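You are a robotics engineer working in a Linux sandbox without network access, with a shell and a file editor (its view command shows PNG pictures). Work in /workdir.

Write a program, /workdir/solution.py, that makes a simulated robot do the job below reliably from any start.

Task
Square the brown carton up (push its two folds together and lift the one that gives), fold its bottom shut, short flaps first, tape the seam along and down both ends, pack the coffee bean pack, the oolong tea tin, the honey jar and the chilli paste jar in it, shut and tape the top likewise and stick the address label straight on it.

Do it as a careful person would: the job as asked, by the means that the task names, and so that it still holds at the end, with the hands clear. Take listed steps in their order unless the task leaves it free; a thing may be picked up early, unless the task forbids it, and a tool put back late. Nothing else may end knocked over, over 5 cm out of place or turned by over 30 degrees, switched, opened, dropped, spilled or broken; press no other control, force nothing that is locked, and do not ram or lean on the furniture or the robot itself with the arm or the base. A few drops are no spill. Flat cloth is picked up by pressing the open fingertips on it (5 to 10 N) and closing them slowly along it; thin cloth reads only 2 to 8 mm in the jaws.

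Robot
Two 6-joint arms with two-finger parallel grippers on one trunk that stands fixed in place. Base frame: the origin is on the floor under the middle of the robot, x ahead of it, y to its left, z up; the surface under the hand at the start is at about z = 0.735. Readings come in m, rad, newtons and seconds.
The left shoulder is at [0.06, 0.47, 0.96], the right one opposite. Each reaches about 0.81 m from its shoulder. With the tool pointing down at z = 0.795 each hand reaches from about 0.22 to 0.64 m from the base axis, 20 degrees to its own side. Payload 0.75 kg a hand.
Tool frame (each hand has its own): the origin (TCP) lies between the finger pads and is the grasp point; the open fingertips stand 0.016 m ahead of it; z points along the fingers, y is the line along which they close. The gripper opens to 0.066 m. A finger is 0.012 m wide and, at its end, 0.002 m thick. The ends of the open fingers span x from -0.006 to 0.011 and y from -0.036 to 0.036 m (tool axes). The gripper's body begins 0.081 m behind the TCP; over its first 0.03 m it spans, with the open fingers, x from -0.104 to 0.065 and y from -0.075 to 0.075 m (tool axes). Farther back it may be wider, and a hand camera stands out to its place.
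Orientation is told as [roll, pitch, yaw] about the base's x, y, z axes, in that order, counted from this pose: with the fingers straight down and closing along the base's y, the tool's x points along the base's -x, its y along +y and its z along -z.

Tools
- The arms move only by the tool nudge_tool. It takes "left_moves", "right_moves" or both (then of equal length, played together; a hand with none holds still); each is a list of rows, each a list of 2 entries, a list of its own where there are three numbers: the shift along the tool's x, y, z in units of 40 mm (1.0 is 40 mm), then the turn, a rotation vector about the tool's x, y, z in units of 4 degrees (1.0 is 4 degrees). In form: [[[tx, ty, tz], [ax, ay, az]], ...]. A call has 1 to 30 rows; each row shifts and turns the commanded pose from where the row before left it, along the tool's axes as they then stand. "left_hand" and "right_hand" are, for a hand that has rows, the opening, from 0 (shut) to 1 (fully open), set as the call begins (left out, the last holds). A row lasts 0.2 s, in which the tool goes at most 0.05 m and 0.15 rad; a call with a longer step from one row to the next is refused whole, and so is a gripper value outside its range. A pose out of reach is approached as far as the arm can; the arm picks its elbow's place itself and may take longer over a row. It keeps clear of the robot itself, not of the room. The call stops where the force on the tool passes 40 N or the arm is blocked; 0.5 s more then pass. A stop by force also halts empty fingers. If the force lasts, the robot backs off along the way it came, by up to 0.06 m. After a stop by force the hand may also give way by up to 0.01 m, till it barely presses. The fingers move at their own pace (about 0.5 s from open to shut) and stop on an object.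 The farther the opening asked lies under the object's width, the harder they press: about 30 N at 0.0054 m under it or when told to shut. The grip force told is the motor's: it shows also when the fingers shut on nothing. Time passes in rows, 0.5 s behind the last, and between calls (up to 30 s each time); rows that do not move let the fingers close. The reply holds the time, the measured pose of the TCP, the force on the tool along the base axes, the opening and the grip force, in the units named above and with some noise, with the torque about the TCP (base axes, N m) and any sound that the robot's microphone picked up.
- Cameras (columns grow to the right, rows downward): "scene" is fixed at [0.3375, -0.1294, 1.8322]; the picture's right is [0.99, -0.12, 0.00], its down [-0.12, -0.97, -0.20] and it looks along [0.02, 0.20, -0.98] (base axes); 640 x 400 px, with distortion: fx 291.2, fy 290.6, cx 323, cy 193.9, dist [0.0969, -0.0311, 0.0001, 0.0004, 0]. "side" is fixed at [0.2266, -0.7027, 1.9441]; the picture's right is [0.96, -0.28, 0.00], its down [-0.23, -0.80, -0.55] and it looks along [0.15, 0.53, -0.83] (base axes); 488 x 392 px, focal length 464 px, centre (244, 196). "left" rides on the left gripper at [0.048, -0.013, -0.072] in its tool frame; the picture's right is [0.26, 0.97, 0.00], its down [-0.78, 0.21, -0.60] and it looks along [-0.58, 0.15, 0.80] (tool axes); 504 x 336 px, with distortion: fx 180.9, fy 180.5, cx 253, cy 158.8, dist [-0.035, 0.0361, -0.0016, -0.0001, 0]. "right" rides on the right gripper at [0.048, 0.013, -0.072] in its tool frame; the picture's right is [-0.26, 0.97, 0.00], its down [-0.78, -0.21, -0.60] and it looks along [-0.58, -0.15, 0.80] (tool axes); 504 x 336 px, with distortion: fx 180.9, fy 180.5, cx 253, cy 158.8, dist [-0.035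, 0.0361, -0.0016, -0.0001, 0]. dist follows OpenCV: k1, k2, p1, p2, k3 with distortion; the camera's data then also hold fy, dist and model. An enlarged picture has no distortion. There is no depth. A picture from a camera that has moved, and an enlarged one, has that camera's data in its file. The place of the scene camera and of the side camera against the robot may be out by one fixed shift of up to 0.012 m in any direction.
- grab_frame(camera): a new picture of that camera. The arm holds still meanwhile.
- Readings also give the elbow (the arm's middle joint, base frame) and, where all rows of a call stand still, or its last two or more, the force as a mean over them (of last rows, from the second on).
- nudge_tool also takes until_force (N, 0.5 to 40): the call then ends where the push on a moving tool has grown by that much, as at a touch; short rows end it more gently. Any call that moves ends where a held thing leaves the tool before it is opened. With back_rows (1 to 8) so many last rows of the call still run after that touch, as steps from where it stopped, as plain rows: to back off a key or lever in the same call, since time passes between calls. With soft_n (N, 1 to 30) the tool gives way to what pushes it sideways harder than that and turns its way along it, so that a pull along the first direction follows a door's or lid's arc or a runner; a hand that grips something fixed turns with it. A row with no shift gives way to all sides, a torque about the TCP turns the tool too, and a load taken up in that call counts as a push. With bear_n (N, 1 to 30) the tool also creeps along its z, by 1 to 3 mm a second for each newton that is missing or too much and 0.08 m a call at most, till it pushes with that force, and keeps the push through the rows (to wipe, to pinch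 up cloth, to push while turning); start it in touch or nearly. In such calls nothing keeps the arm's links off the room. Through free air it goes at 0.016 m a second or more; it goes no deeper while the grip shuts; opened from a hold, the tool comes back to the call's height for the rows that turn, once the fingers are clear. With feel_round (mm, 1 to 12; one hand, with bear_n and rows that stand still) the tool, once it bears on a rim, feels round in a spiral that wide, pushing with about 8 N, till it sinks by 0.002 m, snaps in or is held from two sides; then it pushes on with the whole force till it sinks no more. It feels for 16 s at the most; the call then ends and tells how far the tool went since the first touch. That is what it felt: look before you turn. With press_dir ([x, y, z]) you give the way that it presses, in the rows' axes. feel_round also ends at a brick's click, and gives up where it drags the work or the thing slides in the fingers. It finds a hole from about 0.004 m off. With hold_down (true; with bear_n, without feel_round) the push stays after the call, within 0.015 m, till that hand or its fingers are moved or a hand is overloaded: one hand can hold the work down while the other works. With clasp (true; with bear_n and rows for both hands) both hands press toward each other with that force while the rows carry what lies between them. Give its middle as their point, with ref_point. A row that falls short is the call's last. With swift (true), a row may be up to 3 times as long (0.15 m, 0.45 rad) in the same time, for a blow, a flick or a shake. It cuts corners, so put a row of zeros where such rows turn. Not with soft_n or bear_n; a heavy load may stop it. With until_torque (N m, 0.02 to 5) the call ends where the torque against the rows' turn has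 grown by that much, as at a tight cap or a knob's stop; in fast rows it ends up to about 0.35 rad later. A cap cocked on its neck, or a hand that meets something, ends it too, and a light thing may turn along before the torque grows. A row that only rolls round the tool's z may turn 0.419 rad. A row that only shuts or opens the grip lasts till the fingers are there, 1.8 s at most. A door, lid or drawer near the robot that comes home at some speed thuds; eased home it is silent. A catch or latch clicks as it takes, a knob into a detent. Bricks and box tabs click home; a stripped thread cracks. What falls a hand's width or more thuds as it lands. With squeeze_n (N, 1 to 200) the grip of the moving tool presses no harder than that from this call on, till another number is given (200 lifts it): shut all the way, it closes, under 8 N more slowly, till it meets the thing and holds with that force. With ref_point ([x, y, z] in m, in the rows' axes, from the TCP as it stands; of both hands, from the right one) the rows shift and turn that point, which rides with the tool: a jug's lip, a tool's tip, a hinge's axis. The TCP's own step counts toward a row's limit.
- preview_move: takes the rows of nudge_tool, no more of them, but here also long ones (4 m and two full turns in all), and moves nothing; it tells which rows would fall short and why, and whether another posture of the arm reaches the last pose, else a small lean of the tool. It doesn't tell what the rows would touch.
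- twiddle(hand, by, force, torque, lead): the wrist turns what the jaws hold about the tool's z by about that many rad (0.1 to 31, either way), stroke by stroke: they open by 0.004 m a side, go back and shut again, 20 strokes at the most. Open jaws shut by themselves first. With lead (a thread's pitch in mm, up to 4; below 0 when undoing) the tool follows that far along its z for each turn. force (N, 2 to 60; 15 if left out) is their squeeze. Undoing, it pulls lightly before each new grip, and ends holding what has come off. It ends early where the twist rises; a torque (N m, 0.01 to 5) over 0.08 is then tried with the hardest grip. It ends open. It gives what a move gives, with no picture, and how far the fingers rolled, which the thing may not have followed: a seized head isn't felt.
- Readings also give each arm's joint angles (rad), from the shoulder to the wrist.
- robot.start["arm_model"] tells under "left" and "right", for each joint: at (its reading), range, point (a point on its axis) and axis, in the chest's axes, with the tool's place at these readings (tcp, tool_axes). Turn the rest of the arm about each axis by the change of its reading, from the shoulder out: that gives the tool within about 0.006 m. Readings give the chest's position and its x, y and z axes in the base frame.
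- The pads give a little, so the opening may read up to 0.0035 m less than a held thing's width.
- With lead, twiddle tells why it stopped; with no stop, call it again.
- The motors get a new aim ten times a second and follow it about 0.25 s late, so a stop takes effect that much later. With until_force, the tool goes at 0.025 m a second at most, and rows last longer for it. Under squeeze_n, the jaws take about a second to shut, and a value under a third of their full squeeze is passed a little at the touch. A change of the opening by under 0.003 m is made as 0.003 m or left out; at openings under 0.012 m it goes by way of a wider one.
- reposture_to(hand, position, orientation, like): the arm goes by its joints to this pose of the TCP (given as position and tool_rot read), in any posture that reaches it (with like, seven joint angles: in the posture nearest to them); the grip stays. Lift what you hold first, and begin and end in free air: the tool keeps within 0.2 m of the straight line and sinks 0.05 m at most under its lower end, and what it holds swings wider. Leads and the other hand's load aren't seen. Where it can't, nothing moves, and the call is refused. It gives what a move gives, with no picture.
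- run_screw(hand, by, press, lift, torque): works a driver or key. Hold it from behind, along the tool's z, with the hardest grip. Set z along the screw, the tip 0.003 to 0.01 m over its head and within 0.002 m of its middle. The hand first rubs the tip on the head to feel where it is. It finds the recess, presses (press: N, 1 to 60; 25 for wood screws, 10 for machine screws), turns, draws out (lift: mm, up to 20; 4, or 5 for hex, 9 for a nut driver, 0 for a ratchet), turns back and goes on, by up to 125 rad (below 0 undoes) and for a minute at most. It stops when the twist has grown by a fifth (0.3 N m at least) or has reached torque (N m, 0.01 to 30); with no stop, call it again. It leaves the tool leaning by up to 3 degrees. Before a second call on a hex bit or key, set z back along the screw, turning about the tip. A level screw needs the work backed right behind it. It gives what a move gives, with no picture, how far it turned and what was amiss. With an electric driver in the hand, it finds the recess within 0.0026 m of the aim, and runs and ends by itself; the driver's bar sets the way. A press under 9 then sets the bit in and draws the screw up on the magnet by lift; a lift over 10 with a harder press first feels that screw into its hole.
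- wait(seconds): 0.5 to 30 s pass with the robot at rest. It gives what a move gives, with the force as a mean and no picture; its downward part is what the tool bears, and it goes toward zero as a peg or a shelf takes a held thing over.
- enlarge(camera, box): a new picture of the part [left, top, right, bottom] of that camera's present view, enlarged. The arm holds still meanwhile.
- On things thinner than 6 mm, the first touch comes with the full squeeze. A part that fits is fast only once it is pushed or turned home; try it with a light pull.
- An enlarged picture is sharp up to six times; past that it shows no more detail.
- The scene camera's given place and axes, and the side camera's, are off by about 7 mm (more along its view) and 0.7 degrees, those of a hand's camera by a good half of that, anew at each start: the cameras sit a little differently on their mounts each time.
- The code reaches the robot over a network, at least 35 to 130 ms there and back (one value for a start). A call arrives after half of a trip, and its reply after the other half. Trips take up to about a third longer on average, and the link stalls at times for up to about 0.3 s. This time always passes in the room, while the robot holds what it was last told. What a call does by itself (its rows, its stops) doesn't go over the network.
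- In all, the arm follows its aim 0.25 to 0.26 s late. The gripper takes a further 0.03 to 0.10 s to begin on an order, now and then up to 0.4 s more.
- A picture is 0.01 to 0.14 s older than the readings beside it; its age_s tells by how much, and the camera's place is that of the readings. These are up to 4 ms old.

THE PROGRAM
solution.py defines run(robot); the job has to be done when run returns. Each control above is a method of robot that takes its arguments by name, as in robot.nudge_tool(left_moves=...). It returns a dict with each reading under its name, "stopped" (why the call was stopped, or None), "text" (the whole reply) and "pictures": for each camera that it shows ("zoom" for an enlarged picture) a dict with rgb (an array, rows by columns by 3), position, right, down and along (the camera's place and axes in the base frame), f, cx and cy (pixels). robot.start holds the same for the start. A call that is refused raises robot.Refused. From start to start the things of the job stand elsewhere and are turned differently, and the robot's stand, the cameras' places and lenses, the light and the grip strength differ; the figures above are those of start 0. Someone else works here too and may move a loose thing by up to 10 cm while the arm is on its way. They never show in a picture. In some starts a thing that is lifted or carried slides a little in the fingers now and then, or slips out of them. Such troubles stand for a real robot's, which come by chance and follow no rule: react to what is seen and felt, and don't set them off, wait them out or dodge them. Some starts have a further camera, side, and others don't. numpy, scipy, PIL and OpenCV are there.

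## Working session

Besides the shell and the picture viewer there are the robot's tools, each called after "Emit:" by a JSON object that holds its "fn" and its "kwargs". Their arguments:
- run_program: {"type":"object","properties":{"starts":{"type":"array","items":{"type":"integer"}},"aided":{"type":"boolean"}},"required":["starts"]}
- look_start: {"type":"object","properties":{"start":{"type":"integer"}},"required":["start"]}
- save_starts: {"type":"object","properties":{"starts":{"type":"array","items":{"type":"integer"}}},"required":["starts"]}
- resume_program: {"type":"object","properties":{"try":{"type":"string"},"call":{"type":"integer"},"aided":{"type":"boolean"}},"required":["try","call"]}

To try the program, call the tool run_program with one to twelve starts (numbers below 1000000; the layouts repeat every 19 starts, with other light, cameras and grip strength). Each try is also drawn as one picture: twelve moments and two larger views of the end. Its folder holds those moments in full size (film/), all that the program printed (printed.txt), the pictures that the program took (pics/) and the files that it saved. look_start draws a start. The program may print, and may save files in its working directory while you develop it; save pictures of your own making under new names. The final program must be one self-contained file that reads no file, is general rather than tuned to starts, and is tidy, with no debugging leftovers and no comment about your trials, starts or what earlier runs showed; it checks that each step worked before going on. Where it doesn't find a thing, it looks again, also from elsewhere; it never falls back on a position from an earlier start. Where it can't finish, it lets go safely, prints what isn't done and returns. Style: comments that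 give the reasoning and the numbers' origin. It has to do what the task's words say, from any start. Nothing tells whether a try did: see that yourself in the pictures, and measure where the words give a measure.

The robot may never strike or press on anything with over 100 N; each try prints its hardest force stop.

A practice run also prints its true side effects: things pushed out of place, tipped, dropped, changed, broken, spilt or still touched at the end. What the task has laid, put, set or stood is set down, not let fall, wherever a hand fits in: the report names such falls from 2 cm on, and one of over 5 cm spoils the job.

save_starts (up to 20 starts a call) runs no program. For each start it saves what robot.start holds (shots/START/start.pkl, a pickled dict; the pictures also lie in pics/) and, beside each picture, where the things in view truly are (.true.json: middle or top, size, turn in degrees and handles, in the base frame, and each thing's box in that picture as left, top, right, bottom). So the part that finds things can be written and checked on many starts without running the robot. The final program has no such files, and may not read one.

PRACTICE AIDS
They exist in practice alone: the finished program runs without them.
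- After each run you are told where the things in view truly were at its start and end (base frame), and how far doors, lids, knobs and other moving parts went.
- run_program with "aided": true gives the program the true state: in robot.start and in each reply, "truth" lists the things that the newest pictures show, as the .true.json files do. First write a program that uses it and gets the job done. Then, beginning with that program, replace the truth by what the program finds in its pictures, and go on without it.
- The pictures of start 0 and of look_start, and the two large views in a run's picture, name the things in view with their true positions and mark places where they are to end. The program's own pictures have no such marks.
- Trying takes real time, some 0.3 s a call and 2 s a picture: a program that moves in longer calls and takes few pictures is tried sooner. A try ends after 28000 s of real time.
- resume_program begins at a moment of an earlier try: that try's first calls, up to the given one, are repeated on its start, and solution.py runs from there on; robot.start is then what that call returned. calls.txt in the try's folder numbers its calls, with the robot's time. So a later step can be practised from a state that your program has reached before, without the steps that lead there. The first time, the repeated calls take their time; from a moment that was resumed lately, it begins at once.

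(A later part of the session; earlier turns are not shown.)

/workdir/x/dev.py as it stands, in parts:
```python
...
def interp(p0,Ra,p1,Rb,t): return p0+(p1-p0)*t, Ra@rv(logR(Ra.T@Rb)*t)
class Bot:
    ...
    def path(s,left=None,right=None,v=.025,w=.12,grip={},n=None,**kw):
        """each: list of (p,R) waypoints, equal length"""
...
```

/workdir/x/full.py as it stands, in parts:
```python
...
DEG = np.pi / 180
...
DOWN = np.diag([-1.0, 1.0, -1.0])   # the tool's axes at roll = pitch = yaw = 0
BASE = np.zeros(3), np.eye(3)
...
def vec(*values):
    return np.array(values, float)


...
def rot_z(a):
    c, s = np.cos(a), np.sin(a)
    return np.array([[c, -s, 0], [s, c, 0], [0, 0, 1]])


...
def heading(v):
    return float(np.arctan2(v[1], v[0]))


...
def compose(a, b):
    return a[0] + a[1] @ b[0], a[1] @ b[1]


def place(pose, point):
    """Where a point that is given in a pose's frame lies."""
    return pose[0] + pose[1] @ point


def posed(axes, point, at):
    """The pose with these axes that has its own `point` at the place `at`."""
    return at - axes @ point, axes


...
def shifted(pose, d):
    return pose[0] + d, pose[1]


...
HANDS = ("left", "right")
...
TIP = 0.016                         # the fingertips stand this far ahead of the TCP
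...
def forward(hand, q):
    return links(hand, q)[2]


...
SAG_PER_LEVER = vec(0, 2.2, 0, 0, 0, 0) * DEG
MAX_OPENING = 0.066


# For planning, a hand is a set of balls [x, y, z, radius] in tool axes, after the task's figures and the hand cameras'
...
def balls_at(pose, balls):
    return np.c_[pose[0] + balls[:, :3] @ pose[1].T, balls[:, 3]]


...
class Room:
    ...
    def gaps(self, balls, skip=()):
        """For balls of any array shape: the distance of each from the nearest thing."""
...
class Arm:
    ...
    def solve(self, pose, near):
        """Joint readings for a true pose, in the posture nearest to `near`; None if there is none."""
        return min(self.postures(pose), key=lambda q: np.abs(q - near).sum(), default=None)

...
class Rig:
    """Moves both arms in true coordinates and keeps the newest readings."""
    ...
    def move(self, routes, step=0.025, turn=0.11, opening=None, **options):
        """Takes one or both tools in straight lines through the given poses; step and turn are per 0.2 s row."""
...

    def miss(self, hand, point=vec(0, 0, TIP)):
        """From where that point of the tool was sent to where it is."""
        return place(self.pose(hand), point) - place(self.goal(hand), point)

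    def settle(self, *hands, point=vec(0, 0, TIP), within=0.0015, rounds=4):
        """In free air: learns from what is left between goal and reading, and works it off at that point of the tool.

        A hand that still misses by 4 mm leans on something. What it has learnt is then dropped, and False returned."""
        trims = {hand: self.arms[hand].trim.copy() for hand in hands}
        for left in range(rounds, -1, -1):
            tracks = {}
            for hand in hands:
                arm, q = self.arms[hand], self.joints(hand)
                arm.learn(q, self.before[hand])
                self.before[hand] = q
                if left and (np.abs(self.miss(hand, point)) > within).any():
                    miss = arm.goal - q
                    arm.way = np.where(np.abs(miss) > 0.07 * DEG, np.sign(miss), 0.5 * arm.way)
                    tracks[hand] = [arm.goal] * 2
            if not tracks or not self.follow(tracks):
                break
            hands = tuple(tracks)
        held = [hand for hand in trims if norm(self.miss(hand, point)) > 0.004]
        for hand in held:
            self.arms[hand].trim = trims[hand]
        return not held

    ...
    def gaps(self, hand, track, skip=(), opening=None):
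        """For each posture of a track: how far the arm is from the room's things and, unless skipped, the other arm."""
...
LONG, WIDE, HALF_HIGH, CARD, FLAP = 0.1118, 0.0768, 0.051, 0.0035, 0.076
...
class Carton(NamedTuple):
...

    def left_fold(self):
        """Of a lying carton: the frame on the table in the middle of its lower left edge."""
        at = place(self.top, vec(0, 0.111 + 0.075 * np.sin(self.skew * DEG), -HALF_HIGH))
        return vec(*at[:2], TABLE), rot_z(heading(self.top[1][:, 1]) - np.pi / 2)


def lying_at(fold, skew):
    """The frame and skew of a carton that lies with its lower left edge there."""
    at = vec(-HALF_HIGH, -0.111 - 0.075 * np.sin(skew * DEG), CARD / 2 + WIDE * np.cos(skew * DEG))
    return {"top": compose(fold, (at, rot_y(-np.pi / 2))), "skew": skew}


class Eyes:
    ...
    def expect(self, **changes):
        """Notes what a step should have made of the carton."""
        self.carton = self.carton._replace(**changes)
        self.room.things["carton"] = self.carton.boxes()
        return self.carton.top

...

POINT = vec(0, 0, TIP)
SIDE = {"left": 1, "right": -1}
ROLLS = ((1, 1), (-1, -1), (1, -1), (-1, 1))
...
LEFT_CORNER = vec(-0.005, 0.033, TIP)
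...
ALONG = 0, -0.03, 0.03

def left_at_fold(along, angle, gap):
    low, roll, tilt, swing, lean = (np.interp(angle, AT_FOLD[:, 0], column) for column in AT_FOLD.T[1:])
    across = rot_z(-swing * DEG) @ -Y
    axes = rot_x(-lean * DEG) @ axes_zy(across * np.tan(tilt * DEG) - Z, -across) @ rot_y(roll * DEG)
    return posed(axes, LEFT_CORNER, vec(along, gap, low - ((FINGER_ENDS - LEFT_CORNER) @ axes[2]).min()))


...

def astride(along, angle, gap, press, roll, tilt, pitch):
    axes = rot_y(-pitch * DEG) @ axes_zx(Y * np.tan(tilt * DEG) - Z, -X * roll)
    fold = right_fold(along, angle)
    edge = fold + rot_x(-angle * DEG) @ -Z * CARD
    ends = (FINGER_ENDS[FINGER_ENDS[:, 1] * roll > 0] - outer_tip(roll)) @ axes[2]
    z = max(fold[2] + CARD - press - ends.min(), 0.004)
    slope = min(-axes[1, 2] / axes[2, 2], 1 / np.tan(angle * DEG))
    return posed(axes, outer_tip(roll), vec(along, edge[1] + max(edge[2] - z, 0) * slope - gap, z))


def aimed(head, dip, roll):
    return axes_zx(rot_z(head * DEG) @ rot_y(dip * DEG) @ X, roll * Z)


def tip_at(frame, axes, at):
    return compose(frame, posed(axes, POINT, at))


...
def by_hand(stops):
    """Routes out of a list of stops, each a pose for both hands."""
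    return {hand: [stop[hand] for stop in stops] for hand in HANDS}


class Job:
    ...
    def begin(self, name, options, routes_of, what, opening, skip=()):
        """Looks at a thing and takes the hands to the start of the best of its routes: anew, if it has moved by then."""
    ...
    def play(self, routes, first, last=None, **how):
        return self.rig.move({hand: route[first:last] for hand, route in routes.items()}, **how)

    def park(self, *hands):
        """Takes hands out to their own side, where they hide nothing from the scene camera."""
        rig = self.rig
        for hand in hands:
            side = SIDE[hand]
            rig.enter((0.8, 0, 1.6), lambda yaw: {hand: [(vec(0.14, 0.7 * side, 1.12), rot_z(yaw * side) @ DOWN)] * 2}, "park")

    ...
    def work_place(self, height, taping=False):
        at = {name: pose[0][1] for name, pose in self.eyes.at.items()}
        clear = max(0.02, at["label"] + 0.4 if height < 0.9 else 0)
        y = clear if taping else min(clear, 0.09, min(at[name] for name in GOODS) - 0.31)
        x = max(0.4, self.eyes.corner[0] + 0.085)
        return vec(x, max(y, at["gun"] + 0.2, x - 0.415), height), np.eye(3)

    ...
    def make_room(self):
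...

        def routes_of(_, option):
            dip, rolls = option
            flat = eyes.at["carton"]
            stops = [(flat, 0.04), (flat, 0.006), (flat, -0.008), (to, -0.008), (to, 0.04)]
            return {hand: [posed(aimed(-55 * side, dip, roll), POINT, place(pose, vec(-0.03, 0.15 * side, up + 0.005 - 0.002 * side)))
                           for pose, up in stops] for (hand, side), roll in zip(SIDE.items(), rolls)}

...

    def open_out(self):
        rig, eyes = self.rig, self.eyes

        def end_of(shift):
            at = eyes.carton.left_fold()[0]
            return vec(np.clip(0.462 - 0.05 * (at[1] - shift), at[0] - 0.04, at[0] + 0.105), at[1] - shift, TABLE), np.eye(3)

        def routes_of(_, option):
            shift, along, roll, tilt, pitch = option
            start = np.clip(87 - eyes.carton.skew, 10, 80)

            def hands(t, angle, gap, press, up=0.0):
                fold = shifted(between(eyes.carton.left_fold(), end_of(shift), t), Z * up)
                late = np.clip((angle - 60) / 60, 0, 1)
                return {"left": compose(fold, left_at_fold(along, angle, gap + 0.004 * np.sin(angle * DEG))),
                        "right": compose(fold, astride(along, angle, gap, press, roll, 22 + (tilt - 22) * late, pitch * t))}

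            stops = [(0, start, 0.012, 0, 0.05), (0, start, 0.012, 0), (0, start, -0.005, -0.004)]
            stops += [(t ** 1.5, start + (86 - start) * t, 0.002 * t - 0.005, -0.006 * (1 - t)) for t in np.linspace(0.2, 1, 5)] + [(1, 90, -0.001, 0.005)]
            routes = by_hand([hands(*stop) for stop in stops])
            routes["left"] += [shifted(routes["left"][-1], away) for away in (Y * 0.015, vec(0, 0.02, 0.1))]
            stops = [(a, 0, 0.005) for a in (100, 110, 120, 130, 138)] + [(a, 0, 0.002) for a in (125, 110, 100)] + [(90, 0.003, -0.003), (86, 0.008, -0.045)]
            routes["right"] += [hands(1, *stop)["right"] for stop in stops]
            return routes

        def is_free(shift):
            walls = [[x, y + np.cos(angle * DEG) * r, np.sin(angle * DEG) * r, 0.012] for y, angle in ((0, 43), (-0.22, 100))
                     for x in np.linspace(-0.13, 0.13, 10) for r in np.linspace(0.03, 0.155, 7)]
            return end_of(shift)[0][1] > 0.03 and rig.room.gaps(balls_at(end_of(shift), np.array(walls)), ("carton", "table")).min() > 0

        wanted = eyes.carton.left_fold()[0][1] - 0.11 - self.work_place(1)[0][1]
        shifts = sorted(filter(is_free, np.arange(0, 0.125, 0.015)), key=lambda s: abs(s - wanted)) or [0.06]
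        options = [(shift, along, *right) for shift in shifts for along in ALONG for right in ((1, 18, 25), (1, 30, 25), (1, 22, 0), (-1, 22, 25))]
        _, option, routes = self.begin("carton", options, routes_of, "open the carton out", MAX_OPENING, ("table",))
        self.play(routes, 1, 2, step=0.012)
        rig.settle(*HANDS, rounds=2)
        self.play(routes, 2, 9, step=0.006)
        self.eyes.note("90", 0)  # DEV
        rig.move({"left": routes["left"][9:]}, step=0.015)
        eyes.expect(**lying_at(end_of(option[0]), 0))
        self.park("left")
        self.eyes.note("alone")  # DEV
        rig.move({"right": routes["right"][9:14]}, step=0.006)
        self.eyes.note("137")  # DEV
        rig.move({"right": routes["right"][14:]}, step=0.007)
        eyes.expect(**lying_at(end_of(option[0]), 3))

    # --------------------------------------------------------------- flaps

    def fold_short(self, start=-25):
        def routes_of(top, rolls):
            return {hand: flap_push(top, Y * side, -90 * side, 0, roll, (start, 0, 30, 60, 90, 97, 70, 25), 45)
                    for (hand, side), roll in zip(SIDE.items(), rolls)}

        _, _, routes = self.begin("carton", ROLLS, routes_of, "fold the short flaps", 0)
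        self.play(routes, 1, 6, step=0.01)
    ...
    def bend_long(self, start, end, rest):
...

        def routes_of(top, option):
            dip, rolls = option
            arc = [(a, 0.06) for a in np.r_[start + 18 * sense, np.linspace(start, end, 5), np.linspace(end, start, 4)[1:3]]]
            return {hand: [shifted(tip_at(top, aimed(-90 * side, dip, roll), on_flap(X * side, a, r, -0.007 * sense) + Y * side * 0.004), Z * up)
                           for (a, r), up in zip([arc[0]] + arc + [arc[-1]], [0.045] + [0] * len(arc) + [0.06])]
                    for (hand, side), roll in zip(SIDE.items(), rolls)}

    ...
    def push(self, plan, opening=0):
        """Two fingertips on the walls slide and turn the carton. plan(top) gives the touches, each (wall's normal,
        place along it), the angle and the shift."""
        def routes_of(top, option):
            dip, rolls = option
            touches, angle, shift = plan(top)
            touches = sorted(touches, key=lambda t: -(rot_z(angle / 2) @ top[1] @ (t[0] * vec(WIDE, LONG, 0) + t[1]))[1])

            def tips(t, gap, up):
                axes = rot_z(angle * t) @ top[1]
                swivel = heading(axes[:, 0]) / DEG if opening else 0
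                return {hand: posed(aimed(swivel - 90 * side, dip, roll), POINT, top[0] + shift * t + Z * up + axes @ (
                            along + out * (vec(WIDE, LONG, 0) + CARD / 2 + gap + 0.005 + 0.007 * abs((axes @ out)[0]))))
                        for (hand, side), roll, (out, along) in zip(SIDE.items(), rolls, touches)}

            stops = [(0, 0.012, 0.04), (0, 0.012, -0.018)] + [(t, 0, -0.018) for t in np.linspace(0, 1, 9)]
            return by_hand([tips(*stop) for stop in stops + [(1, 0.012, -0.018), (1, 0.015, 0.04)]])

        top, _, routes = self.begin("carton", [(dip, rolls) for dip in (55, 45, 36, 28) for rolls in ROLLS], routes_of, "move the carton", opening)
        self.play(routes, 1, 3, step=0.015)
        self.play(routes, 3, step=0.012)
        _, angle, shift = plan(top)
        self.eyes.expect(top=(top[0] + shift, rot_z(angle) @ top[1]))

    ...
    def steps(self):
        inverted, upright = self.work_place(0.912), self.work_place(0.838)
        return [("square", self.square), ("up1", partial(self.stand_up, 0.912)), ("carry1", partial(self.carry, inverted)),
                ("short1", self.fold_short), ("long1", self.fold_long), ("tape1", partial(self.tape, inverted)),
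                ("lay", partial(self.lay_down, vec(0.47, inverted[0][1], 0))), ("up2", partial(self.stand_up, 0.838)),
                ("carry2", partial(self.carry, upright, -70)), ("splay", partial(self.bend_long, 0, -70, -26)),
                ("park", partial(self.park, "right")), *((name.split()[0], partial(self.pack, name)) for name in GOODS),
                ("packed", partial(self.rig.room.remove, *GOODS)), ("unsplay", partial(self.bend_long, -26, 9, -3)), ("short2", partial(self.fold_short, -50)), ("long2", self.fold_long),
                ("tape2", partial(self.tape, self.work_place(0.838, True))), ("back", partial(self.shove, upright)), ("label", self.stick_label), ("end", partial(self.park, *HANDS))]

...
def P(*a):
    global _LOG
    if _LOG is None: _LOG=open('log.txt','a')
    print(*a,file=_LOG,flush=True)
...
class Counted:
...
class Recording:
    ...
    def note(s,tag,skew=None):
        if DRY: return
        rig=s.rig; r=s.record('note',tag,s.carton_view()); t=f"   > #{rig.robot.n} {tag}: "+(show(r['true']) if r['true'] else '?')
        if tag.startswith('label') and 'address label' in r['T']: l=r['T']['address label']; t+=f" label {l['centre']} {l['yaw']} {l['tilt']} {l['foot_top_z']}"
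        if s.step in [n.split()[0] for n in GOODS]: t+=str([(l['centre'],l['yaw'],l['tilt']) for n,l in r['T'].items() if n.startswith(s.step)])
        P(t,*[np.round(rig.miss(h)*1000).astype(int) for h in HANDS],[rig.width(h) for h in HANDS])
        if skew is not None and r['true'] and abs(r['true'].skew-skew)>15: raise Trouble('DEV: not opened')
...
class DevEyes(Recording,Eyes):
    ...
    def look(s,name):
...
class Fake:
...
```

```bash
cd /workdir && cp -r src x/src_096 && python3 - <<'E'
import re
p='src/b_rig.py'; s=open(p).read()
s=s.replace('''MAX_OPENING = 0.066

''','''STIFFNESS = vec(160, 115, 210, 52, 140, 13)     # N m/rad: the motors' torque over command minus reading
MAX_OPENING = 0.066
POINT = vec(0, 0, TIP)
''',1)
s=s.replace('''    def miss(self, hand, point=vec(0, 0, TIP)):''','''    def pressing(self, hand, pose, force):
        """The pose to aim at so that the fingertips, which are held at `pose`, push with that force."""
        q = self.arms[hand].solve(pose, self.arms[hand].goal)
        if q is None:
            return pose
        tips = np.array([place(forward(hand, q + change), POINT) for change in np.eye(7, 6) * 1e-4])
        levers = (tips[:6] - tips[6]) / 1e-4
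        return shifted(pose, levers @ force / STIFFNESS @ levers)

    def miss(self, hand, point=POINT):''',1)
s=s.replace("point=vec(0, 0, TIP), within","point=POINT, within")
open(p,'w').write(s)

p='src/d_steps.py'; s=open(p).read()
s=s.replace("POINT = vec(0, 0, TIP)\n","",1)
a=s.index("    def open_out(self):"); b=s.index("    # --------------------------------------------------------------- flaps")
s=s[:a]+'''    def open_out(self):
        rig, eyes = self.rig, self.eyes

        def fold_at(shift):
            return shifted(eyes.carton.left_fold(), Y * (0.006 - shift))

        def routes_of(_, option):
            shift, along, roll, tilt, pitch = option
            start = np.clip(90 - eyes.carton.skew, 10, 80)
            steep = max(start, 42)

            def hands(angle, away=0.0, up=0.0):
                t = np.clip((angle - steep) / (83 - steep), 0, 1)
                left = left_at_fold(along, angle, 0.003 * t, np.interp(angle, (22, 42, 55), (0.0055, 0.0095, 0.012)))
                right = astride(along, angle, away, roll, np.interp(angle, (60, 120), (22, tilt)), pitch * min(angle / 83, 1) ** 2)
                return {hand: shifted(compose(fold_at(shift * t), pose), Z * up) for hand, pose in zip(HANDS, (left, shifted(right, Z * 0.005)))}

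            def pressed(angle, force):
                return rig.pressing("right", shifted(hands(angle)["right"], -Z * 0.006), -Z * force)

            angles = np.r_[np.linspace(start, steep, 3), np.linspace(steep, 84, 5)[1:]]
            routes = by_hand([hands(start, 0.016, 0.05), hands(start, 0.016)] + [hands(angle) for angle in angles])
            routes["left"] += [shifted(routes["left"][-1], away) for away in (Y * 0.015, vec(0, 0.02, 0.1))]
            routes["right"] += [pressed(*stop) for stop in ((84, 7), (97, 6), (108, 3.5), (120, 2.5), (130, 2), (138, 2), (125, 1), (110, 1), (100, 0.5))]
            routes["right"] += [hands(90, 0.003)["right"], hands(86, 0.008, 0.04)["right"]]
            return routes

        def is_free(shift):
            walls = [[x, y + np.cos(angle * DEG) * r, np.sin(angle * DEG) * r, 0.012] for y, angle in ((0, 43), (-0.22, 100))
                     for x in np.linspace(-0.13, 0.13, 10) for r in np.linspace(0.03, 0.155, 7)]
            return fold_at(shift)[0][1] > 0.03 and rig.room.gaps(balls_at(fold_at(shift), np.array(walls)), ("carton", "table")).min() > 0

        wanted = eyes.carton.left_fold()[0][1] - 0.11 - self.work_place(1)[0][1]
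        shifts = sorted(filter(is_free, np.arange(0, 0.125, 0.015)), key=lambda s: abs(s - wanted)) or [0.06]
        options = [(shift, along, *right) for shift in shifts for along in ALONG for right in ((1, 18, 25), (1, 30, 25), (1, 22, 0), (-1, 22, 25))]
        _, option, routes = self.begin("carton", options, routes_of, "open the carton out", MAX_OPENING, ("table",))
        self.play(routes, 1, 2, step=0.012)
        rig.settle(*HANDS, point=LEFT_CORNER, within=0.001)
        self.play(routes, 2, 5, step=0.006)
        self.eyes.note("42")  # DEV
        self.play(routes, 5, 9, step=0.006)
        rig.settle("right", rounds=2)
        self.eyes.note("84", 6)  # DEV
        rig.move({"right": routes["right"][9]}, step=0.006)
        P('   PRESSED', np.round(rig.miss("right") * 1000), rig.force("right"))  # DEV
        rig.move({"left": routes["left"][9:]}, step=0.015)
        end = fold_at(option[0])
        eyes.expect(**lying_at(end, 6))
        self.park("left")
        self.eyes.note("alone")  # DEV
        rig.move({"right": routes["right"][10:15]}, step=0.006)
        self.eyes.note("137")  # DEV
        rig.move({"right": routes["right"][15:]}, step=0.007)
        eyes.expect(**lying_at(end, 3))

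    def line_up(self):
        """Pushes the lying carton by its upper flap's edge to where the hands have room between it and the robot."""
        def plan(top):
            out = -X if top[0][0] < 0.46 else X
            return [(out, Y * 0.07), (out, -Y * 0.07)], -heading(top[1][:, 0]), X * (0.462 - 0.05 * (top[0][1] + LONG) - top[0][0])

        for _ in range(3):
            self.eyes.look("carton")
            _, askew, shift = plan(self.eyes.carton.lid()[0])
            if -0.03 < shift[0] < 0.008 and abs(askew) < 7 * DEG:
                return
            self.push(plan)

'''+s[b:]
s=s.replace('''def left_at_fold(along, angle, gap):
    low, roll''','''def left_at_fold(along, angle, gap, least=0.0):
    low, roll''')
s=s.replace("vec(along, gap, low - ((","vec(along, gap, max(low, least) - ((")
s=s.replace("def astride(along, angle, gap, press, roll, tilt, pitch):","def astride(along, angle, gap, roll, tilt, pitch):").replace("fold[2] + CARD - press - ends.min()","fold[2] + CARD - ends.min()")
s=s.replace('''        def routes_of(top, option):
            dip, rolls = option
            touches, angle, shift = plan(top)
            touches = sorted(touches, key=lambda t: -(rot_z(angle / 2) @ top[1] @ (t[0] * vec(WIDE, LONG, 0) + t[1]))[1])
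''','''        def routes_of(_, option):
            dip, rolls = option
            top, half = self.eyes.carton.lid()
            touches, angle, shift = plan(top)
            touches = sorted(touches, key=lambda t: -(rot_z(angle / 2) @ top[1] @ (t[0] * half + t[1]))[1])
''')
s=s.replace("along + out * (vec(WIDE, LONG, 0) + CARD / 2 + gap","along + out * (half + gap")
s=s.replace('''        _, angle, shift = plan(top)
        self.eyes.expect(top=(top[0] + shift, rot_z(angle) @ top[1]))''','''        lid = self.eyes.carton.lid()[0]
        _, angle, shift = plan(lid)
        self.eyes.expect(top=(lid[0] + shift + rot_z(angle) @ (top[0] - lid[0]), rot_z(angle) @ top[1]))''')
s=s.replace('''[("square", self.square), ("up1"''','''[("square", self.square), ("line1", self.line_up), ("up1"''')
s=s.replace('''            stops = [(flat, 0.04), (flat, 0.006), (flat, -0.008), (to, -0.008), (to, 0.04)]
            return {hand: [posed(aimed(-55 * side, dip, roll), POINT, place(pose, vec(-0.03, 0.15 * side, up + 0.005 - 0.002 * side)))
                           for pose, up in stops] for (hand, side), roll in zip(SIDE.items(), rolls)}''','''            stops = [(flat, 0.04, 0), (flat, 0.006, 0), (flat, -0.001, 3), (to, -0.001, 3), (to, 0.04, 0)]
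            return {hand: [rig.pressing(hand, tip_at(BASE, aimed(-55 * side, dip, roll), place(pose, vec(-0.03, 0.15 * side, up + 0.005 - 0.002 * side))), -Z * force)
                           for pose, up, force in stops] for (hand, side), roll in zip(SIDE.items(), rolls)}''')
open(p,'w').write(s)
p='src/c4_carton.py'; s=open(p).read()
s=s.replace('''    def left_fold(self):''','''    def lies(self):
        return self.top[1][2, 2] < 0.5

    def lid(self):
        """The level frame in the middle of its upper side, and that side's half sizes."""
        if self.lies():
            return compose(self.left_fold(), (vec(0, -0.111 - 0.15 * np.sin(self.skew * DEG), 2 * WIDE), np.eye(3))), vec(HALF_HIGH + FLAP, LONG, 0)
        return self.top, vec(WIDE + CARD / 2, LONG + CARD / 2, 0)

    def left_fold(self):''')
open(p,'w').write(s)
E
./build.py e2.py && python3 - <<'E'
import sys; sys.path.insert(0,'/workdir/x')
import os; os.environ['DRY']='1'
from full import *
rig=Rig(Counted(Fake(7)))
for h,p in (('left',(.33,.3,.75)),('left',(.42,.2,.75)),('left',(.42,.05,.75)),('right',(.42,-.1,.89)),('right',(.45,.0,.86)),('right',(.4,-.2,.75))):
    pose=(vec(*p),DOWN); print(h,p,np.round((rig.pressing(h,pose,-Z)[0]-pose[0])*1000,2))
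E
time ./dry 0 1 2 3 4 5 6 7 8 9 10 11 12 13 14 15 16 17 18
```

```text
left (0.33, 0.3, 0.75) [-0.81  0.51 -0.99]
left (0.42, 0.2, 0.75) [-1.06  0.79 -1.98]
left (0.42, 0.05, 0.75) [-1.    1.16 -3.01]
right (0.42, -0.1, 0.89) [-0.55 -0.57 -2.72]
right (0.45, 0.0, 0.86) [0. 0. 0.]
right (0.4, -0.2, 0.75) [-1.   -0.8  -1.85]
layout 1 sim 212 s cpu 2 s 
layout 0 sim 212 s cpu 2 s 
layout 2 sim 240 s cpu 4 s squeeze the folds 0.95; open the carton out 0.37; move the carton 0.9; take the far flap 0.8
layout 3 sim 235 s cpu 4 s open the carton out 0.71; take the far flap 0.8
layout 5 sim 211 s cpu 2 s 
layout 4 sim 234 s cpu 4 s take the far flap 0.8
layout 7 sim 210 s cpu 2 s 
layout 6 sim 248 s cpu 5 s slide the flat carton 0.87; open the carton out 0.38
layout 9 sim 229 s cpu 2 s 
layout 8 sim 243 s cpu 3 s squeeze the folds 0.92
layout 10 sim 213 s cpu 2 s 
layout 11 sim 228 s cpu 2 s take the far flap 0.8
layout 12 sim 196 s cpu 2 s 
layout 13 sim 215 s cpu 3 s fold the near flap 0.67
layout 14 sim 212 s cpu 2 s 
layout 15 sim 237 s cpu 3 s 
layout 16 sim 238 s cpu 3 s 
layout 17 sim 236 s cpu 5 s open the carton out 0.6
layout 18 sim 235 s cpu 3 s 
real	0m37.313s
user	1m11.995s
sys	0m1.644s
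```

Emit:
{"fn": "run_program", "kwargs": {"starts": [0,3,6,7,9,16], "aided": true}}

```text
start 0: the program ran to its end; ended at 123 s after 96 calls; force stops 0; side effects: none; picture: runs/097_start0/film.png
truly, at the start (base frame, m): brown carton middle [0.418, 0.085, 0.737], turned -91.0 degrees; coffee bean pack middle [0.379, 0.392, 0.779], turned 102.0 degrees; brown carton inside top [0.373, 0.085, 0.813], turned -91.0 degrees; oolong tea tin middle [0.36, 0.48, 0.776], turned 102.0 degrees; honey jar middle [0.467, 0.41, 0.771], turned 102.0 degrees; chilli paste jar middle [0.448, 0.498, 0.765], turned 102.0 degrees; address label middle [0.444, -0.406, 0.81], turned -90.0 degrees; flat produce tray middle [0.413, 0.445, 0.742], turned 102.0 degrees; brown carton back bottom flap middle [0.327, -0.064, 0.746], turned to 0.0 degrees (shut 90.0, open 0.0); brown carton front bottom flap middle [0.329, 0.086, 0.737], turned to 0.0 degrees (shut 90.0, open 0.0); brown carton back wall middle [0.416, -0.065, 0.746], turned to 178.0 degrees (shut 90.0, open 0.0); brown carton left bottom flap middle [0.334, 0.121, 0.743], turned to 0.0 degrees (shut 90.0, open 0.0); brown carton left wall middle [0.419, 0.12, 0.743], turned to 2.0 degrees (shut 90.0, open 0.0); brown carton back top flap middle [0.504, -0.067, 0.746], turned to 0.0 degrees (shut 90.0, open 0.0); brown carton front top flap middle [0.507, 0.083, 0.737], turned to 0.0 degrees (shut 90.0, open 0.0); brown carton left top flap middle [0.504, 0.118, 0.743], turned to 0.0 degrees (shut 90.0, open 0.0)
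truly, at the end (base frame, m): brown carton middle [0.414, 0.229, 0.737], turned -89.0 degrees; coffee bean pack middle [0.379, 0.392, 0.779], turned 102.0 degrees; brown carton inside top [0.37, 0.228, 0.813], turned -89.0 degrees; oolong tea tin middle [0.36, 0.48, 0.776], turned 102.0 degrees; honey jar middle [0.467, 0.41, 0.771], turned 102.0 degrees; chilli paste jar middle [0.448, 0.498, 0.765], turned 102.0 degrees; address label middle [0.444, -0.406, 0.81], turned -90.0 degrees; brown carton back bottom flap middle [0.327, 0.093, 0.807], turned to 0.0 degrees (shut 90.0, open 0.0); brown carton left bottom flap middle [0.329, 0.271, 0.773], turned to 0.9 degrees (shut 90.0, open 0.0); brown carton right bottom flap middle [0.332, 0.05, 0.77], turned to -0.0 degrees (shut 90.0, open 0.0); brown carton back wall middle [0.416, 0.095, 0.807], turned to 153.6 degrees (shut 90.0, open 0.0); brown carton front bottom flap middle [0.325, 0.228, 0.737], turned to 0.6 degrees (shut 90.0, open 0.0); brown carton left wall middle [0.414, 0.273, 0.774], turned to 26.4 degrees (shut 90.0, open 0.0); brown carton right wall middle [0.417, 0.051, 0.77], turned to 26.4 degrees (shut 90.0, open 0.0); brown carton back top flap middle [0.505, 0.096, 0.807], turned to 0.0 degrees (shut 90.0, open 0.0); brown carton left top flap middle [0.499, 0.274, 0.774], turned to 0.0 degrees (shut 90.0, open 0.0)
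truly, parts that move: brown carton back bottom flap turns from 90 (shut) to 0 (open) degrees: 0 at the start, 0 to 0 on the way, 0 at the end; brown carton front bottom flap turns from 90 (shut) to 0 (open) degrees: 0 at the start, 0 to 0.6 on the way, 0.6 at the end; brown carton back wall turns from 90 (shut) to 0 (open) degrees: 178 at the start, 108 to 178 on the way, 153.6 at the end; brown carton left bottom flap turns from 90 (shut) to 0 (open) degrees: 0 at the start, 0 to 5.2 on the way, 0.9 at the end; brown carton left wall turns from 90 (shut) to 0 (open) degrees: 2 at the start, 2 to 72.1 on the way, 26.4 at the end; brown carton back top flap turns from 90 (shut) to 0 (open) degrees: 0 at the start, 0 to 0 on the way, 0 at the end; brown carton front top flap turns from 90 (shut) to 0 (open) degrees: 0 at the start, 0 to 0 on the way, 0 at the end; brown carton left top flap turns from 90 (shut) to 0 (open) degrees: 0 at the start, 0 to 0 on the way, 0 at the end

start 3: the program ran to its end; ended at 157 s after 114 calls; force stops 0; side effects: pc tray was pushed out of place; picture: runs/097_start3/film.png
truly, at the start (base frame, m): brown carton middle [0.373, 0.016, 0.737], turned -91.0 degrees; coffee bean pack middle [0.516, 0.232, 0.779], turned -172.0 degrees; brown carton inside top [0.329, 0.017, 0.813], turned -91.0 degrees; oolong tea tin middle [0.427, 0.219, 0.776], turned -172.0 degrees; honey jar middle [0.503, 0.321, 0.771], turned -172.0 degrees; chilli paste jar middle [0.414, 0.308, 0.765], turned -172.0 degrees; address label middle [0.394, -0.456, 0.81], turned -90.0 degrees; brown carton back wall middle [0.37, -0.133, 0.746], turned to 178.0 degrees (shut 90.0, open 0.0); brown carton back bottom flap middle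 [0.282, -0.132, 0.746], turned to 0.0 degrees (shut 90.0, open 0.0); brown carton left wall middle [0.374, 0.051, 0.743], turned to 2.0 degrees (shut 90.0, open 0.0); brown carton front bottom flap middle [0.285, 0.018, 0.737], turned to 0.0 degrees (shut 90.0, open 0.0); brown carton back top flap middle [0.459, -0.135, 0.746], turned to 0.0 degrees (shut 90.0, open 0.0); brown carton left bottom flap middle [0.289, 0.053, 0.743], turned to 0.0 degrees (shut 90.0, open 0.0); brown carton front top flap middle [0.462, 0.015, 0.737], turned to 0.0 degrees (shut 90.0, open 0.0); brown carton left top flap middle [0.459, 0.05, 0.743], turned to 0.0 degrees (shut 90.0, open 0.0); flat produce tray middle [0.465, 0.27, 0.742], turned -172.0 degrees
truly, at the end (base frame, m): brown carton middle [0.373, 0.186, 0.737], turned -91.0 degrees; coffee bean pack middle [0.527, 0.34, 0.779], turned 176.0 degrees; brown carton inside top [0.328, 0.187, 0.814], turned -91.0 degrees; oolong tea tin middle [0.437, 0.345, 0.776], turned 176.0 degrees; honey jar middle [0.533, 0.429, 0.771], turned 176.0 degrees; chilli paste jar middle [0.443, 0.435, 0.765], turned 176.0 degrees; address label middle [0.394, -0.456, 0.81], turned -90.0 degrees; brown carton back bottom flap middle [0.281, 0.055, 0.808], turned to 0.0 degrees (shut 90.0, open 0.0); brown carton left bottom flap middle [0.289, 0.232, 0.774], turned to 0.6 degrees (shut 90.0, open 0.0); brown carton right bottom flap middle [0.284, 0.011, 0.771], turned to 0.0 degrees (shut 90.0, open 0.0); brown carton back wall middle [0.37, 0.052, 0.808], turned to 153.3 degrees (shut 90.0, open 0.0); brown carton front bottom flap middle [0.284, 0.188, 0.737], turned to 0.9 degrees (shut 90.0, open 0.0); brown carton left wall middle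 [0.374, 0.23, 0.774], turned to 26.7 degrees (shut 90.0, open 0.0); brown carton right wall middle [0.369, 0.008, 0.771], turned to 26.7 degrees (shut 90.0, open 0.0); brown carton back top flap middle [0.459, 0.05, 0.808], turned to 0.0 degrees (shut 90.0, open 0.0); brown carton left top flap middle [0.459, 0.228, 0.773], turned to 1.6 degrees (shut 90.0, open 0.0)
truly, parts that move: brown carton back wall turns from 90 (shut) to 0 (open) degrees: 178 at the start, 107 to 178 on the way, 153.3 at the end; brown carton back bottom flap turns from 90 (shut) to 0 (open) degrees: 0 at the start, 0 to 0 on the way, 0 at the end; brown carton left wall turns from 90 (shut) to 0 (open) degrees: 2 at the start, 2 to 73 on the way, 26.7 at the end; brown carton front bottom flap turns from 90 (shut) to 0 (open) degrees: 0 at the start, 0 to 1.2 on the way, 0.9 at the end; brown carton back top flap turns from 90 (shut) to 0 (open) degrees: 0 at the start, 0 to 0 on the way, 0 at the end; brown carton left bottom flap turns from 90 (shut) to 0 (open) degrees: 0 at the start, 0 to 5 on the way, 0.6 at the end; brown carton front top flap turns from 90 (shut) to 0 (open) degrees: 0 at the start, -0.5 to 0 on the way, -0.1 at the end; brown carton left top flap turns from 90 (shut) to 0 (open) degrees: 0 at the start, 0 to 1.6 on the way, 1.6 at the end

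start 6: the program ran to its end; ended at 224 s after 140 calls; force stops 0; side effects: pc tray was pushed out of place; picture: runs/097_start6/film.png
truly, at the start (base frame, m): brown carton middle [0.445, 0.229, 0.737], turned -90.0 degrees; coffee bean pack middle [0.482, 0.45, 0.779], turned -158.0 degrees; brown carton inside top [0.4, 0.229, 0.813], turned -90.0 degrees; oolong tea tin middle [0.399, 0.417, 0.776], turned -158.0 degrees; honey jar middle [0.449, 0.533, 0.771], turned -158.0 degrees; chilli paste jar middle [0.366, 0.5, 0.765], turned -158.0 degrees; address label middle [0.444, -0.256, 0.81], turned -90.0 degrees; flat produce tray middle [0.424, 0.475, 0.742], turned -158.0 degrees; label feeder middle [0.47, -0.256, 0.772], turned -90.0 degrees; brown carton left bottom flap middle [0.36, 0.264, 0.743], turned to 0.0 degrees (shut 90.0, open 0.0); brown carton left wall middle [0.445, 0.264, 0.743], turned to 2.0 degrees (shut 90.0, open 0.0); brown carton front bottom flap middle [0.356, 0.229, 0.737], turned to 0.0 degrees (shut 90.0, open 0.0); brown carton left top flap middle [0.53, 0.264, 0.743], turned to 0.0 degrees (shut 90.0, open 0.0)
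truly, at the end (base frame, m): brown carton middle [0.345, 0.32, 0.737], turned -83.0 degrees; coffee bean pack middle [0.489, 0.498, 0.779], turned -174.0 degrees; brown carton inside top [0.301, 0.315, 0.813], turned -83.0 degrees; oolong tea tin middle [0.4, 0.489, 0.776], turned -174.0 degrees; honey jar middle [0.481, 0.587, 0.771], turned -174.0 degrees; chilli paste jar middle [0.391, 0.578, 0.765], turned -174.0 degrees; address label middle [0.444, -0.256, 0.81], turned -90.0 degrees; brown carton back bottom flap middle [0.274, 0.176, 0.807], turned to 0.0 degrees (shut 90.0, open 0.0); brown carton left bottom flap middle [0.255, 0.353, 0.773], turned to 0.9 degrees (shut 90.0, open 0.0); brown carton right bottom flap middle [0.284, 0.133, 0.77], turned to -0.0 degrees (shut 90.0, open 0.0); brown carton back wall middle [0.362, 0.187, 0.807], turned to 153.6 degrees (shut 90.0, open 0.0); brown carton front bottom flap middle [0.257, 0.309, 0.737], turned to 0.6 degrees (shut 90.0, open 0.0); brown carton left wall middle [0.339, 0.364, 0.774], turned to 26.4 degrees (shut 90.0, open 0.0); brown carton right wall middle [0.368, 0.144, 0.77], turned to 26.4 degrees (shut 90.0, open 0.0); brown carton back top flap middle [0.45, 0.199, 0.807], turned to 0.0 degrees (shut 90.0, open 0.0); brown carton left top flap middle [0.424, 0.374, 0.773], turned to 1.4 degrees (shut 90.0, open 0.0)
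truly, parts that move: brown carton left bottom flap turns from 90 (shut) to 0 (open) degrees: 0 at the start, 0 to 4.2 on the way, 0.9 at the end; brown carton left wall turns from 90 (shut) to 0 (open) degrees: 2 at the start, 2 to 71 on the way, 26.4 at the end; brown carton front bottom flap turns from 90 (shut) to 0 (open) degrees: 0 at the start, 0 to 1.2 on the way, 0.6 at the end; brown carton left top flap turns from 90 (shut) to 0 (open) degrees: 0 at the start, 0 to 1.4 on the way, 1.4 at the end; brown carton front top flap turns from 90 (shut) to 0 (open) degrees: 0 at the start, 0 to 0.1 on the way, 0.1 at the end; brown carton back wall turns from 90 (shut) to 0 (open) degrees: 178 at the start, 109.1 to 178 on the way, 153.6 at the end; brown carton back bottom flap turns from 90 (shut) to 0 (open) degrees: 0 at the start, 0 to 0 on the way, 0 at the end; brown carton back top flap turns from 90 (shut) to 0 (open) degrees: 0 at the start, 0 to 0 on the way, 0 at the end

start 7: the program ran to its end; ended at 455 s after 266 calls; force stops 0; side effects: none; picture: runs/097_start7/film.png
truly, at the start (base frame, m): brown carton middle [0.361, 0.13, 0.737], turned -91.0 degrees; coffee bean pack middle [0.369, 0.528, 0.779], turned -28.0 degrees; brown carton inside top [0.316, 0.131, 0.813], turned -91.0 degrees; oolong tea tin middle [0.449, 0.486, 0.776], turned -28.0 degrees; honey jar middle [0.327, 0.449, 0.771], turned -28.0 degrees; chilli paste jar middle [0.406, 0.406, 0.765], turned -28.0 degrees; address label middle [0.394, -0.356, 0.81], turned -90.0 degrees; label feeder middle [0.42, -0.356, 0.772], turned -90.0 degrees; red tape gun middle [0.419, -0.195, 0.764], turned 4.0 degrees; flat produce tray middle [0.388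, 0.467, 0.742], turned -28.0 degrees; brown carton left bottom flap middle [0.276, 0.166, 0.743], turned to 0.0 degrees (shut 90.0, open 0.0); brown carton left wall middle [0.361, 0.165, 0.743], turned to 2.0 degrees (shut 90.0, open 0.0); brown carton front bottom flap middle [0.272, 0.131, 0.737], turned to 0.0 degrees (shut 90.0, open 0.0)
truly, at the end (base frame, m): brown carton middle [0.315, 0.012, 0.861], turned -87.0 degrees; coffee bean pack middle [0.369, 0.528, 0.779], turned -28.0 degrees; brown carton inside top [0.392, 0.016, 0.906], turned -87.0 degrees; oolong tea tin middle [0.449, 0.486, 0.776], turned -28.0 degrees; honey jar middle [0.327, 0.449, 0.771], turned -28.0 degrees; chilli paste jar middle [0.406, 0.406, 0.765], turned -28.0 degrees; address label middle [0.394, -0.356, 0.81], turned -90.0 degrees; brown carton front bottom flap middle [0.345, 0.014, 0.936], turned to 52.0 degrees (shut 90.0, open 0.0); brown carton back bottom flap middle [0.441, 0.015, 0.939], turned to 45.2 degrees (shut 90.0, open 0.0); brown carton left bottom flap middle [0.388, 0.088, 0.91], turned to 87.9 degrees (shut 90.0, open 0.0); brown carton right bottom flap middle [0.396, -0.059, 0.91], turned to 87.6 degrees (shut 90.0, open 0.0); brown carton left wall middle [0.386, 0.126, 0.861], turned to 88.8 degrees (shut 90.0, open 0.0); brown carton right wall middle [0.397, -0.097, 0.861], turned to 88.8 degrees (shut 90.0, open 0.0); brown carton back wall middle [0.469, 0.017, 0.861], turned to 91.2 degrees (shut 90.0, open 0.0); brown carton left top flap middle [0.386, 0.126, 0.777], turned to 0.0 degrees (shut 90.0, open 0.0); brown carton front top flap middle [0.315, 0.012, 0.773], turned to 0.9 degrees (shut 90.0, open 0.0)
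truly, parts that move: brown carton left bottom flap turns from 90 (shut) to 0 (open) degrees: 0 at the start, -10 to 92.3 on the way, 87.9 at the end; brown carton left wall turns from 90 (shut) to 0 (open) degrees: 2 at the start, 2 to 135 on the way, 88.8 at the end; brown carton front bottom flap turns from 90 (shut) to 0 (open) degrees: 0 at the start, -1.6 to 90.3 on the way, 52 at the end; brown carton left top flap turns from 90 (shut) to 0 (open) degrees: 0 at the start, 0 to 0 on the way, 0 at the end; brown carton front top flap turns from 90 (shut) to 0 (open) degrees: 0 at the start, -0.5 to 1.5 on the way, 0.9 at the end; brown carton back wall turns from 90 (shut) to 0 (open) degrees: 178 at the start, 45 to 178 on the way, 91.2 at the end; brown carton back bottom flap turns from 90 (shut) to 0 (open) degrees: 0 at the start, -3.1 to 90.3 on the way, 45.2 at the end; brown carton back top flap turns from 90 (shut) to 0 (open) degrees: 0 at the start, 0 to 1.2 on the way, 1.1 at the end

start 9: the program ran to its end; ended at 119 s after 86 calls; force stops 0; side effects: pc carton right is still touched; pc carton back is still touched; pc carton left is still touched; pc carton left bottom is still touched; picture: runs/097_start9/film.png
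truly, at the start (base frame, m): brown carton middle [0.475, 0.043, 0.737], turned -84.0 degrees; coffee bean pack middle [0.486, 0.291, 0.779], turned 117.0 degrees; brown carton inside top [0.431, 0.038, 0.813], turned -84.0 degrees; oolong tea tin middle [0.445, 0.371, 0.776], turned 117.0 degrees; honey jar middle [0.566, 0.332, 0.771], turned 117.0 degrees; chilli paste jar middle [0.525, 0.412, 0.765], turned 117.0 degrees; address label middle [0.494, -0.456, 0.81], turned -90.0 degrees; flat produce tray middle [0.505, 0.351, 0.742], turned 117.0 degrees; brown carton left bottom flap middle [0.387, 0.069, 0.743], turned to 0.0 degrees (shut 90.0, open 0.0); brown carton left wall middle [0.472, 0.078, 0.743], turned to 2.0 degrees (shut 90.0, open 0.0); brown carton back bottom flap middle [0.402, -0.116, 0.746], turned to 0.0 degrees (shut 90.0, open 0.0); brown carton left top flap middle [0.556, 0.086, 0.743], turned to 0.0 degrees (shut 90.0, open 0.0); brown carton front bottom flap middle [0.387, 0.034, 0.737], turned to 0.0 degrees (shut 90.0, open 0.0); brown carton front top flap middle [0.564, 0.052, 0.737], turned to 0.0 degrees (shut 90.0, open 0.0); brown carton back wall middle [0.491, -0.106, 0.746], turned to 178.0 degrees (shut 90.0, open 0.0); brown carton back top flap middle [0.579, -0.097, 0.746], turned to 0.0 degrees (shut 90.0, open 0.0)
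truly, at the end (base frame, m): brown carton middle [0.476, 0.005, 0.749], turned -87.0 degrees; coffee bean pack middle [0.486, 0.291, 0.779], turned 117.0 degrees; brown carton inside top [0.43, 0.011, 0.825], turned -87.0 degrees; oolong tea tin middle [0.445, 0.371, 0.776], turned 117.0 degrees; honey jar middle [0.566, 0.332, 0.771], turned 117.0 degrees; chilli paste jar middle [0.525, 0.412, 0.765], turned 117.0 degrees; address label middle [0.494, -0.456, 0.81], turned -90.0 degrees; brown carton left bottom flap middle [0.386, 0.09, 0.81], turned to 4.6 degrees (shut 90.0, open 0.0); brown carton right wall middle [0.482, -0.125, 0.835], turned to 69.0 degrees (shut 90.0, open 0.0); brown carton left wall middle [0.47, 0.097, 0.812], turned to 69.0 degrees (shut 90.0, open 0.0); brown carton right bottom flap middle [0.397, -0.129, 0.834], turned to -0.0 degrees (shut 90.0, open 0.0); brown carton back wall middle [0.476, -0.033, 0.898], turned to 111.1 degrees (shut 90.0, open 0.0); brown carton back bottom flap middle [0.387, -0.037, 0.897], turned to 0.0 degrees (shut 90.0, open 0.0); brown carton front bottom flap middle [0.387, 0.0, 0.749], turned to 0.6 degrees (shut 90.0, open 0.0); brown carton right top flap middle [0.567, -0.12, 0.837], turned to -0.0 degrees (shut 90.0, open 0.0); brown carton back top flap middle [0.565, -0.028, 0.9], turned to 0.0 degrees (shut 90.0, open 0.0)
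truly, parts that move: brown carton left bottom flap turns from 90 (shut) to 0 (open) degrees: 0 at the start, 0 to 4.6 on the way, 4.6 at the end; brown carton left wall turns from 90 (shut) to 0 (open) degrees: 2 at the start, 2 to 69 on the way, 69 at the end; brown carton back bottom flap turns from 90 (shut) to 0 (open) degrees: 0 at the start, 0 to 0 on the way, 0 at the end; brown carton left top flap turns from 90 (shut) to 0 (open) degrees: 0 at the start, 0 to 0 on the way, 0 at the end; brown carton front bottom flap turns from 90 (shut) to 0 (open) degrees: 0 at the start, 0 to 0.6 on the way, 0.6 at the end; brown carton front top flap turns from 90 (shut) to 0 (open) degrees: 0 at the start, 0 to 0 on the way, 0 at the end; brown carton back wall turns from 90 (shut) to 0 (open) degrees: 178 at the start, 111.1 to 178 on the way, 111.1 at the end; brown carton back top flap turns from 90 (shut) to 0 (open) degrees: 0 at the start, 0 to 0 on the way, 0 at the end

start 16: the program ran to its end; ended at 162 s after 110 calls; force stops 0; side effects: none; picture: runs/097_start16/film.png
truly, at the start (base frame, m): brown carton middle [0.42, 0.117, 0.737], turned -93.0 degrees; coffee bean pack middle [0.439, 0.409, 0.779], turned 16.0 degrees; brown carton inside top [0.375, 0.12, 0.813], turned -93.0 degrees; oolong tea tin middle [0.526, 0.434, 0.776], turned 16.0 degrees; honey jar middle [0.464, 0.322, 0.771], turned 16.0 degrees; chilli paste jar middle [0.551, 0.347, 0.765], turned 16.0 degrees; address label middle [0.444, -0.356, 0.81], turned -90.0 degrees; brown carton back bottom flap middle [0.323, -0.027, 0.746], turned to 0.0 degrees (shut 90.0, open 0.0); brown carton left bottom flap middle [0.337, 0.157, 0.743], turned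 to 0.0 degrees (shut 90.0, open 0.0); brown carton back wall middle [0.412, -0.032, 0.746], turned to 178.0 degrees (shut 90.0, open 0.0); brown carton left wall middle [0.422, 0.153, 0.743], turned to 2.0 degrees (shut 90.0, open 0.0); brown carton front bottom flap middle [0.331, 0.122, 0.737], turned to 0.0 degrees (shut 90.0, open 0.0); flat produce tray middle [0.495, 0.378, 0.742], turned 16.0 degrees; brown carton left top flap middle [0.506, 0.148, 0.743], turned to 0.0 degrees (shut 90.0, open 0.0); brown carton back top flap middle [0.5, -0.037, 0.746], turned to 0.0 degrees (shut 90.0, open 0.0); brown carton front top flap middle [0.508, 0.113, 0.737], turned to 0.0 degrees (shut 90.0, open 0.0)
truly, at the end (base frame, m): brown carton middle [0.406, 0.099, 0.737], turned -90.0 degrees; coffee bean pack middle [0.439, 0.409, 0.779], turned 16.0 degrees; brown carton inside top [0.362, 0.099, 0.813], turned -90.0 degrees; oolong tea tin middle [0.526, 0.434, 0.776], turned 16.0 degrees; honey jar middle [0.464, 0.322, 0.771], turned 16.0 degrees; chilli paste jar middle [0.551, 0.347, 0.765], turned 16.0 degrees; address label middle [0.444, -0.356, 0.81], turned -90.0 degrees; brown carton back bottom flap middle [0.317, -0.034, 0.809], turned to 0.0 degrees (shut 90.0, open 0.0); brown carton left bottom flap middle [0.321, 0.143, 0.774], turned to 0.9 degrees (shut 90.0, open 0.0); brown carton back wall middle [0.405, -0.035, 0.809], turned to 153.0 degrees (shut 90.0, open 0.0); brown carton front bottom flap middle [0.317, 0.099, 0.737], turned to 0.6 degrees (shut 90.0, open 0.0); brown carton left wall middle [0.406, 0.143, 0.774], turned to 27.0 degrees (shut 90.0, open 0.0); brown carton back top flap middle [0.494, -0.035, 0.809], turned to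 0.0 degrees (shut 90.0, open 0.0); brown carton left top flap middle [0.491, 0.142, 0.774], turned to -0.0 degrees (shut 90.0, open 0.0); brown carton front top flap middle [0.495, 0.098, 0.737], turned to 0.1 degrees (shut 90.0, open 0.0); red tape gun middle [0.446, -0.208, 0.764], turned 0.0 degrees
truly, parts that move: brown carton back bottom flap turns from 90 (shut) to 0 (open) degrees: 0 at the start, 0 to 0 on the way, 0 at the end; brown carton left bottom flap turns from 90 (shut) to 0 (open) degrees: 0 at the start, 0 to 2.6 on the way, 0.9 at the end; brown carton back wall turns from 90 (shut) to 0 (open) degrees: 178 at the start, 105.1 to 178 on the way, 153 at the end; brown carton left wall turns from 90 (shut) to 0 (open) degrees: 2 at the start, 2 to 74.9 on the way, 27 at the end; brown carton front bottom flap turns from 90 (shut) to 0 (open) degrees: 0 at the start, 0 to 1.4 on the way, 0.6 at the end; brown carton left top flap turns from 90 (shut) to 0 (open) degrees: 0 at the start, 0 to 0 on the way, -0 at the end; brown carton back top flap turns from 90 (shut) to 0 (open) degrees: 0 at the start, 0 to 0 on the way, 0 at the end; brown carton front top flap turns from 90 (shut) to 0 (open) degrees: 0 at the start, 0 to 0.1 on the way, 0.1 at the end
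```

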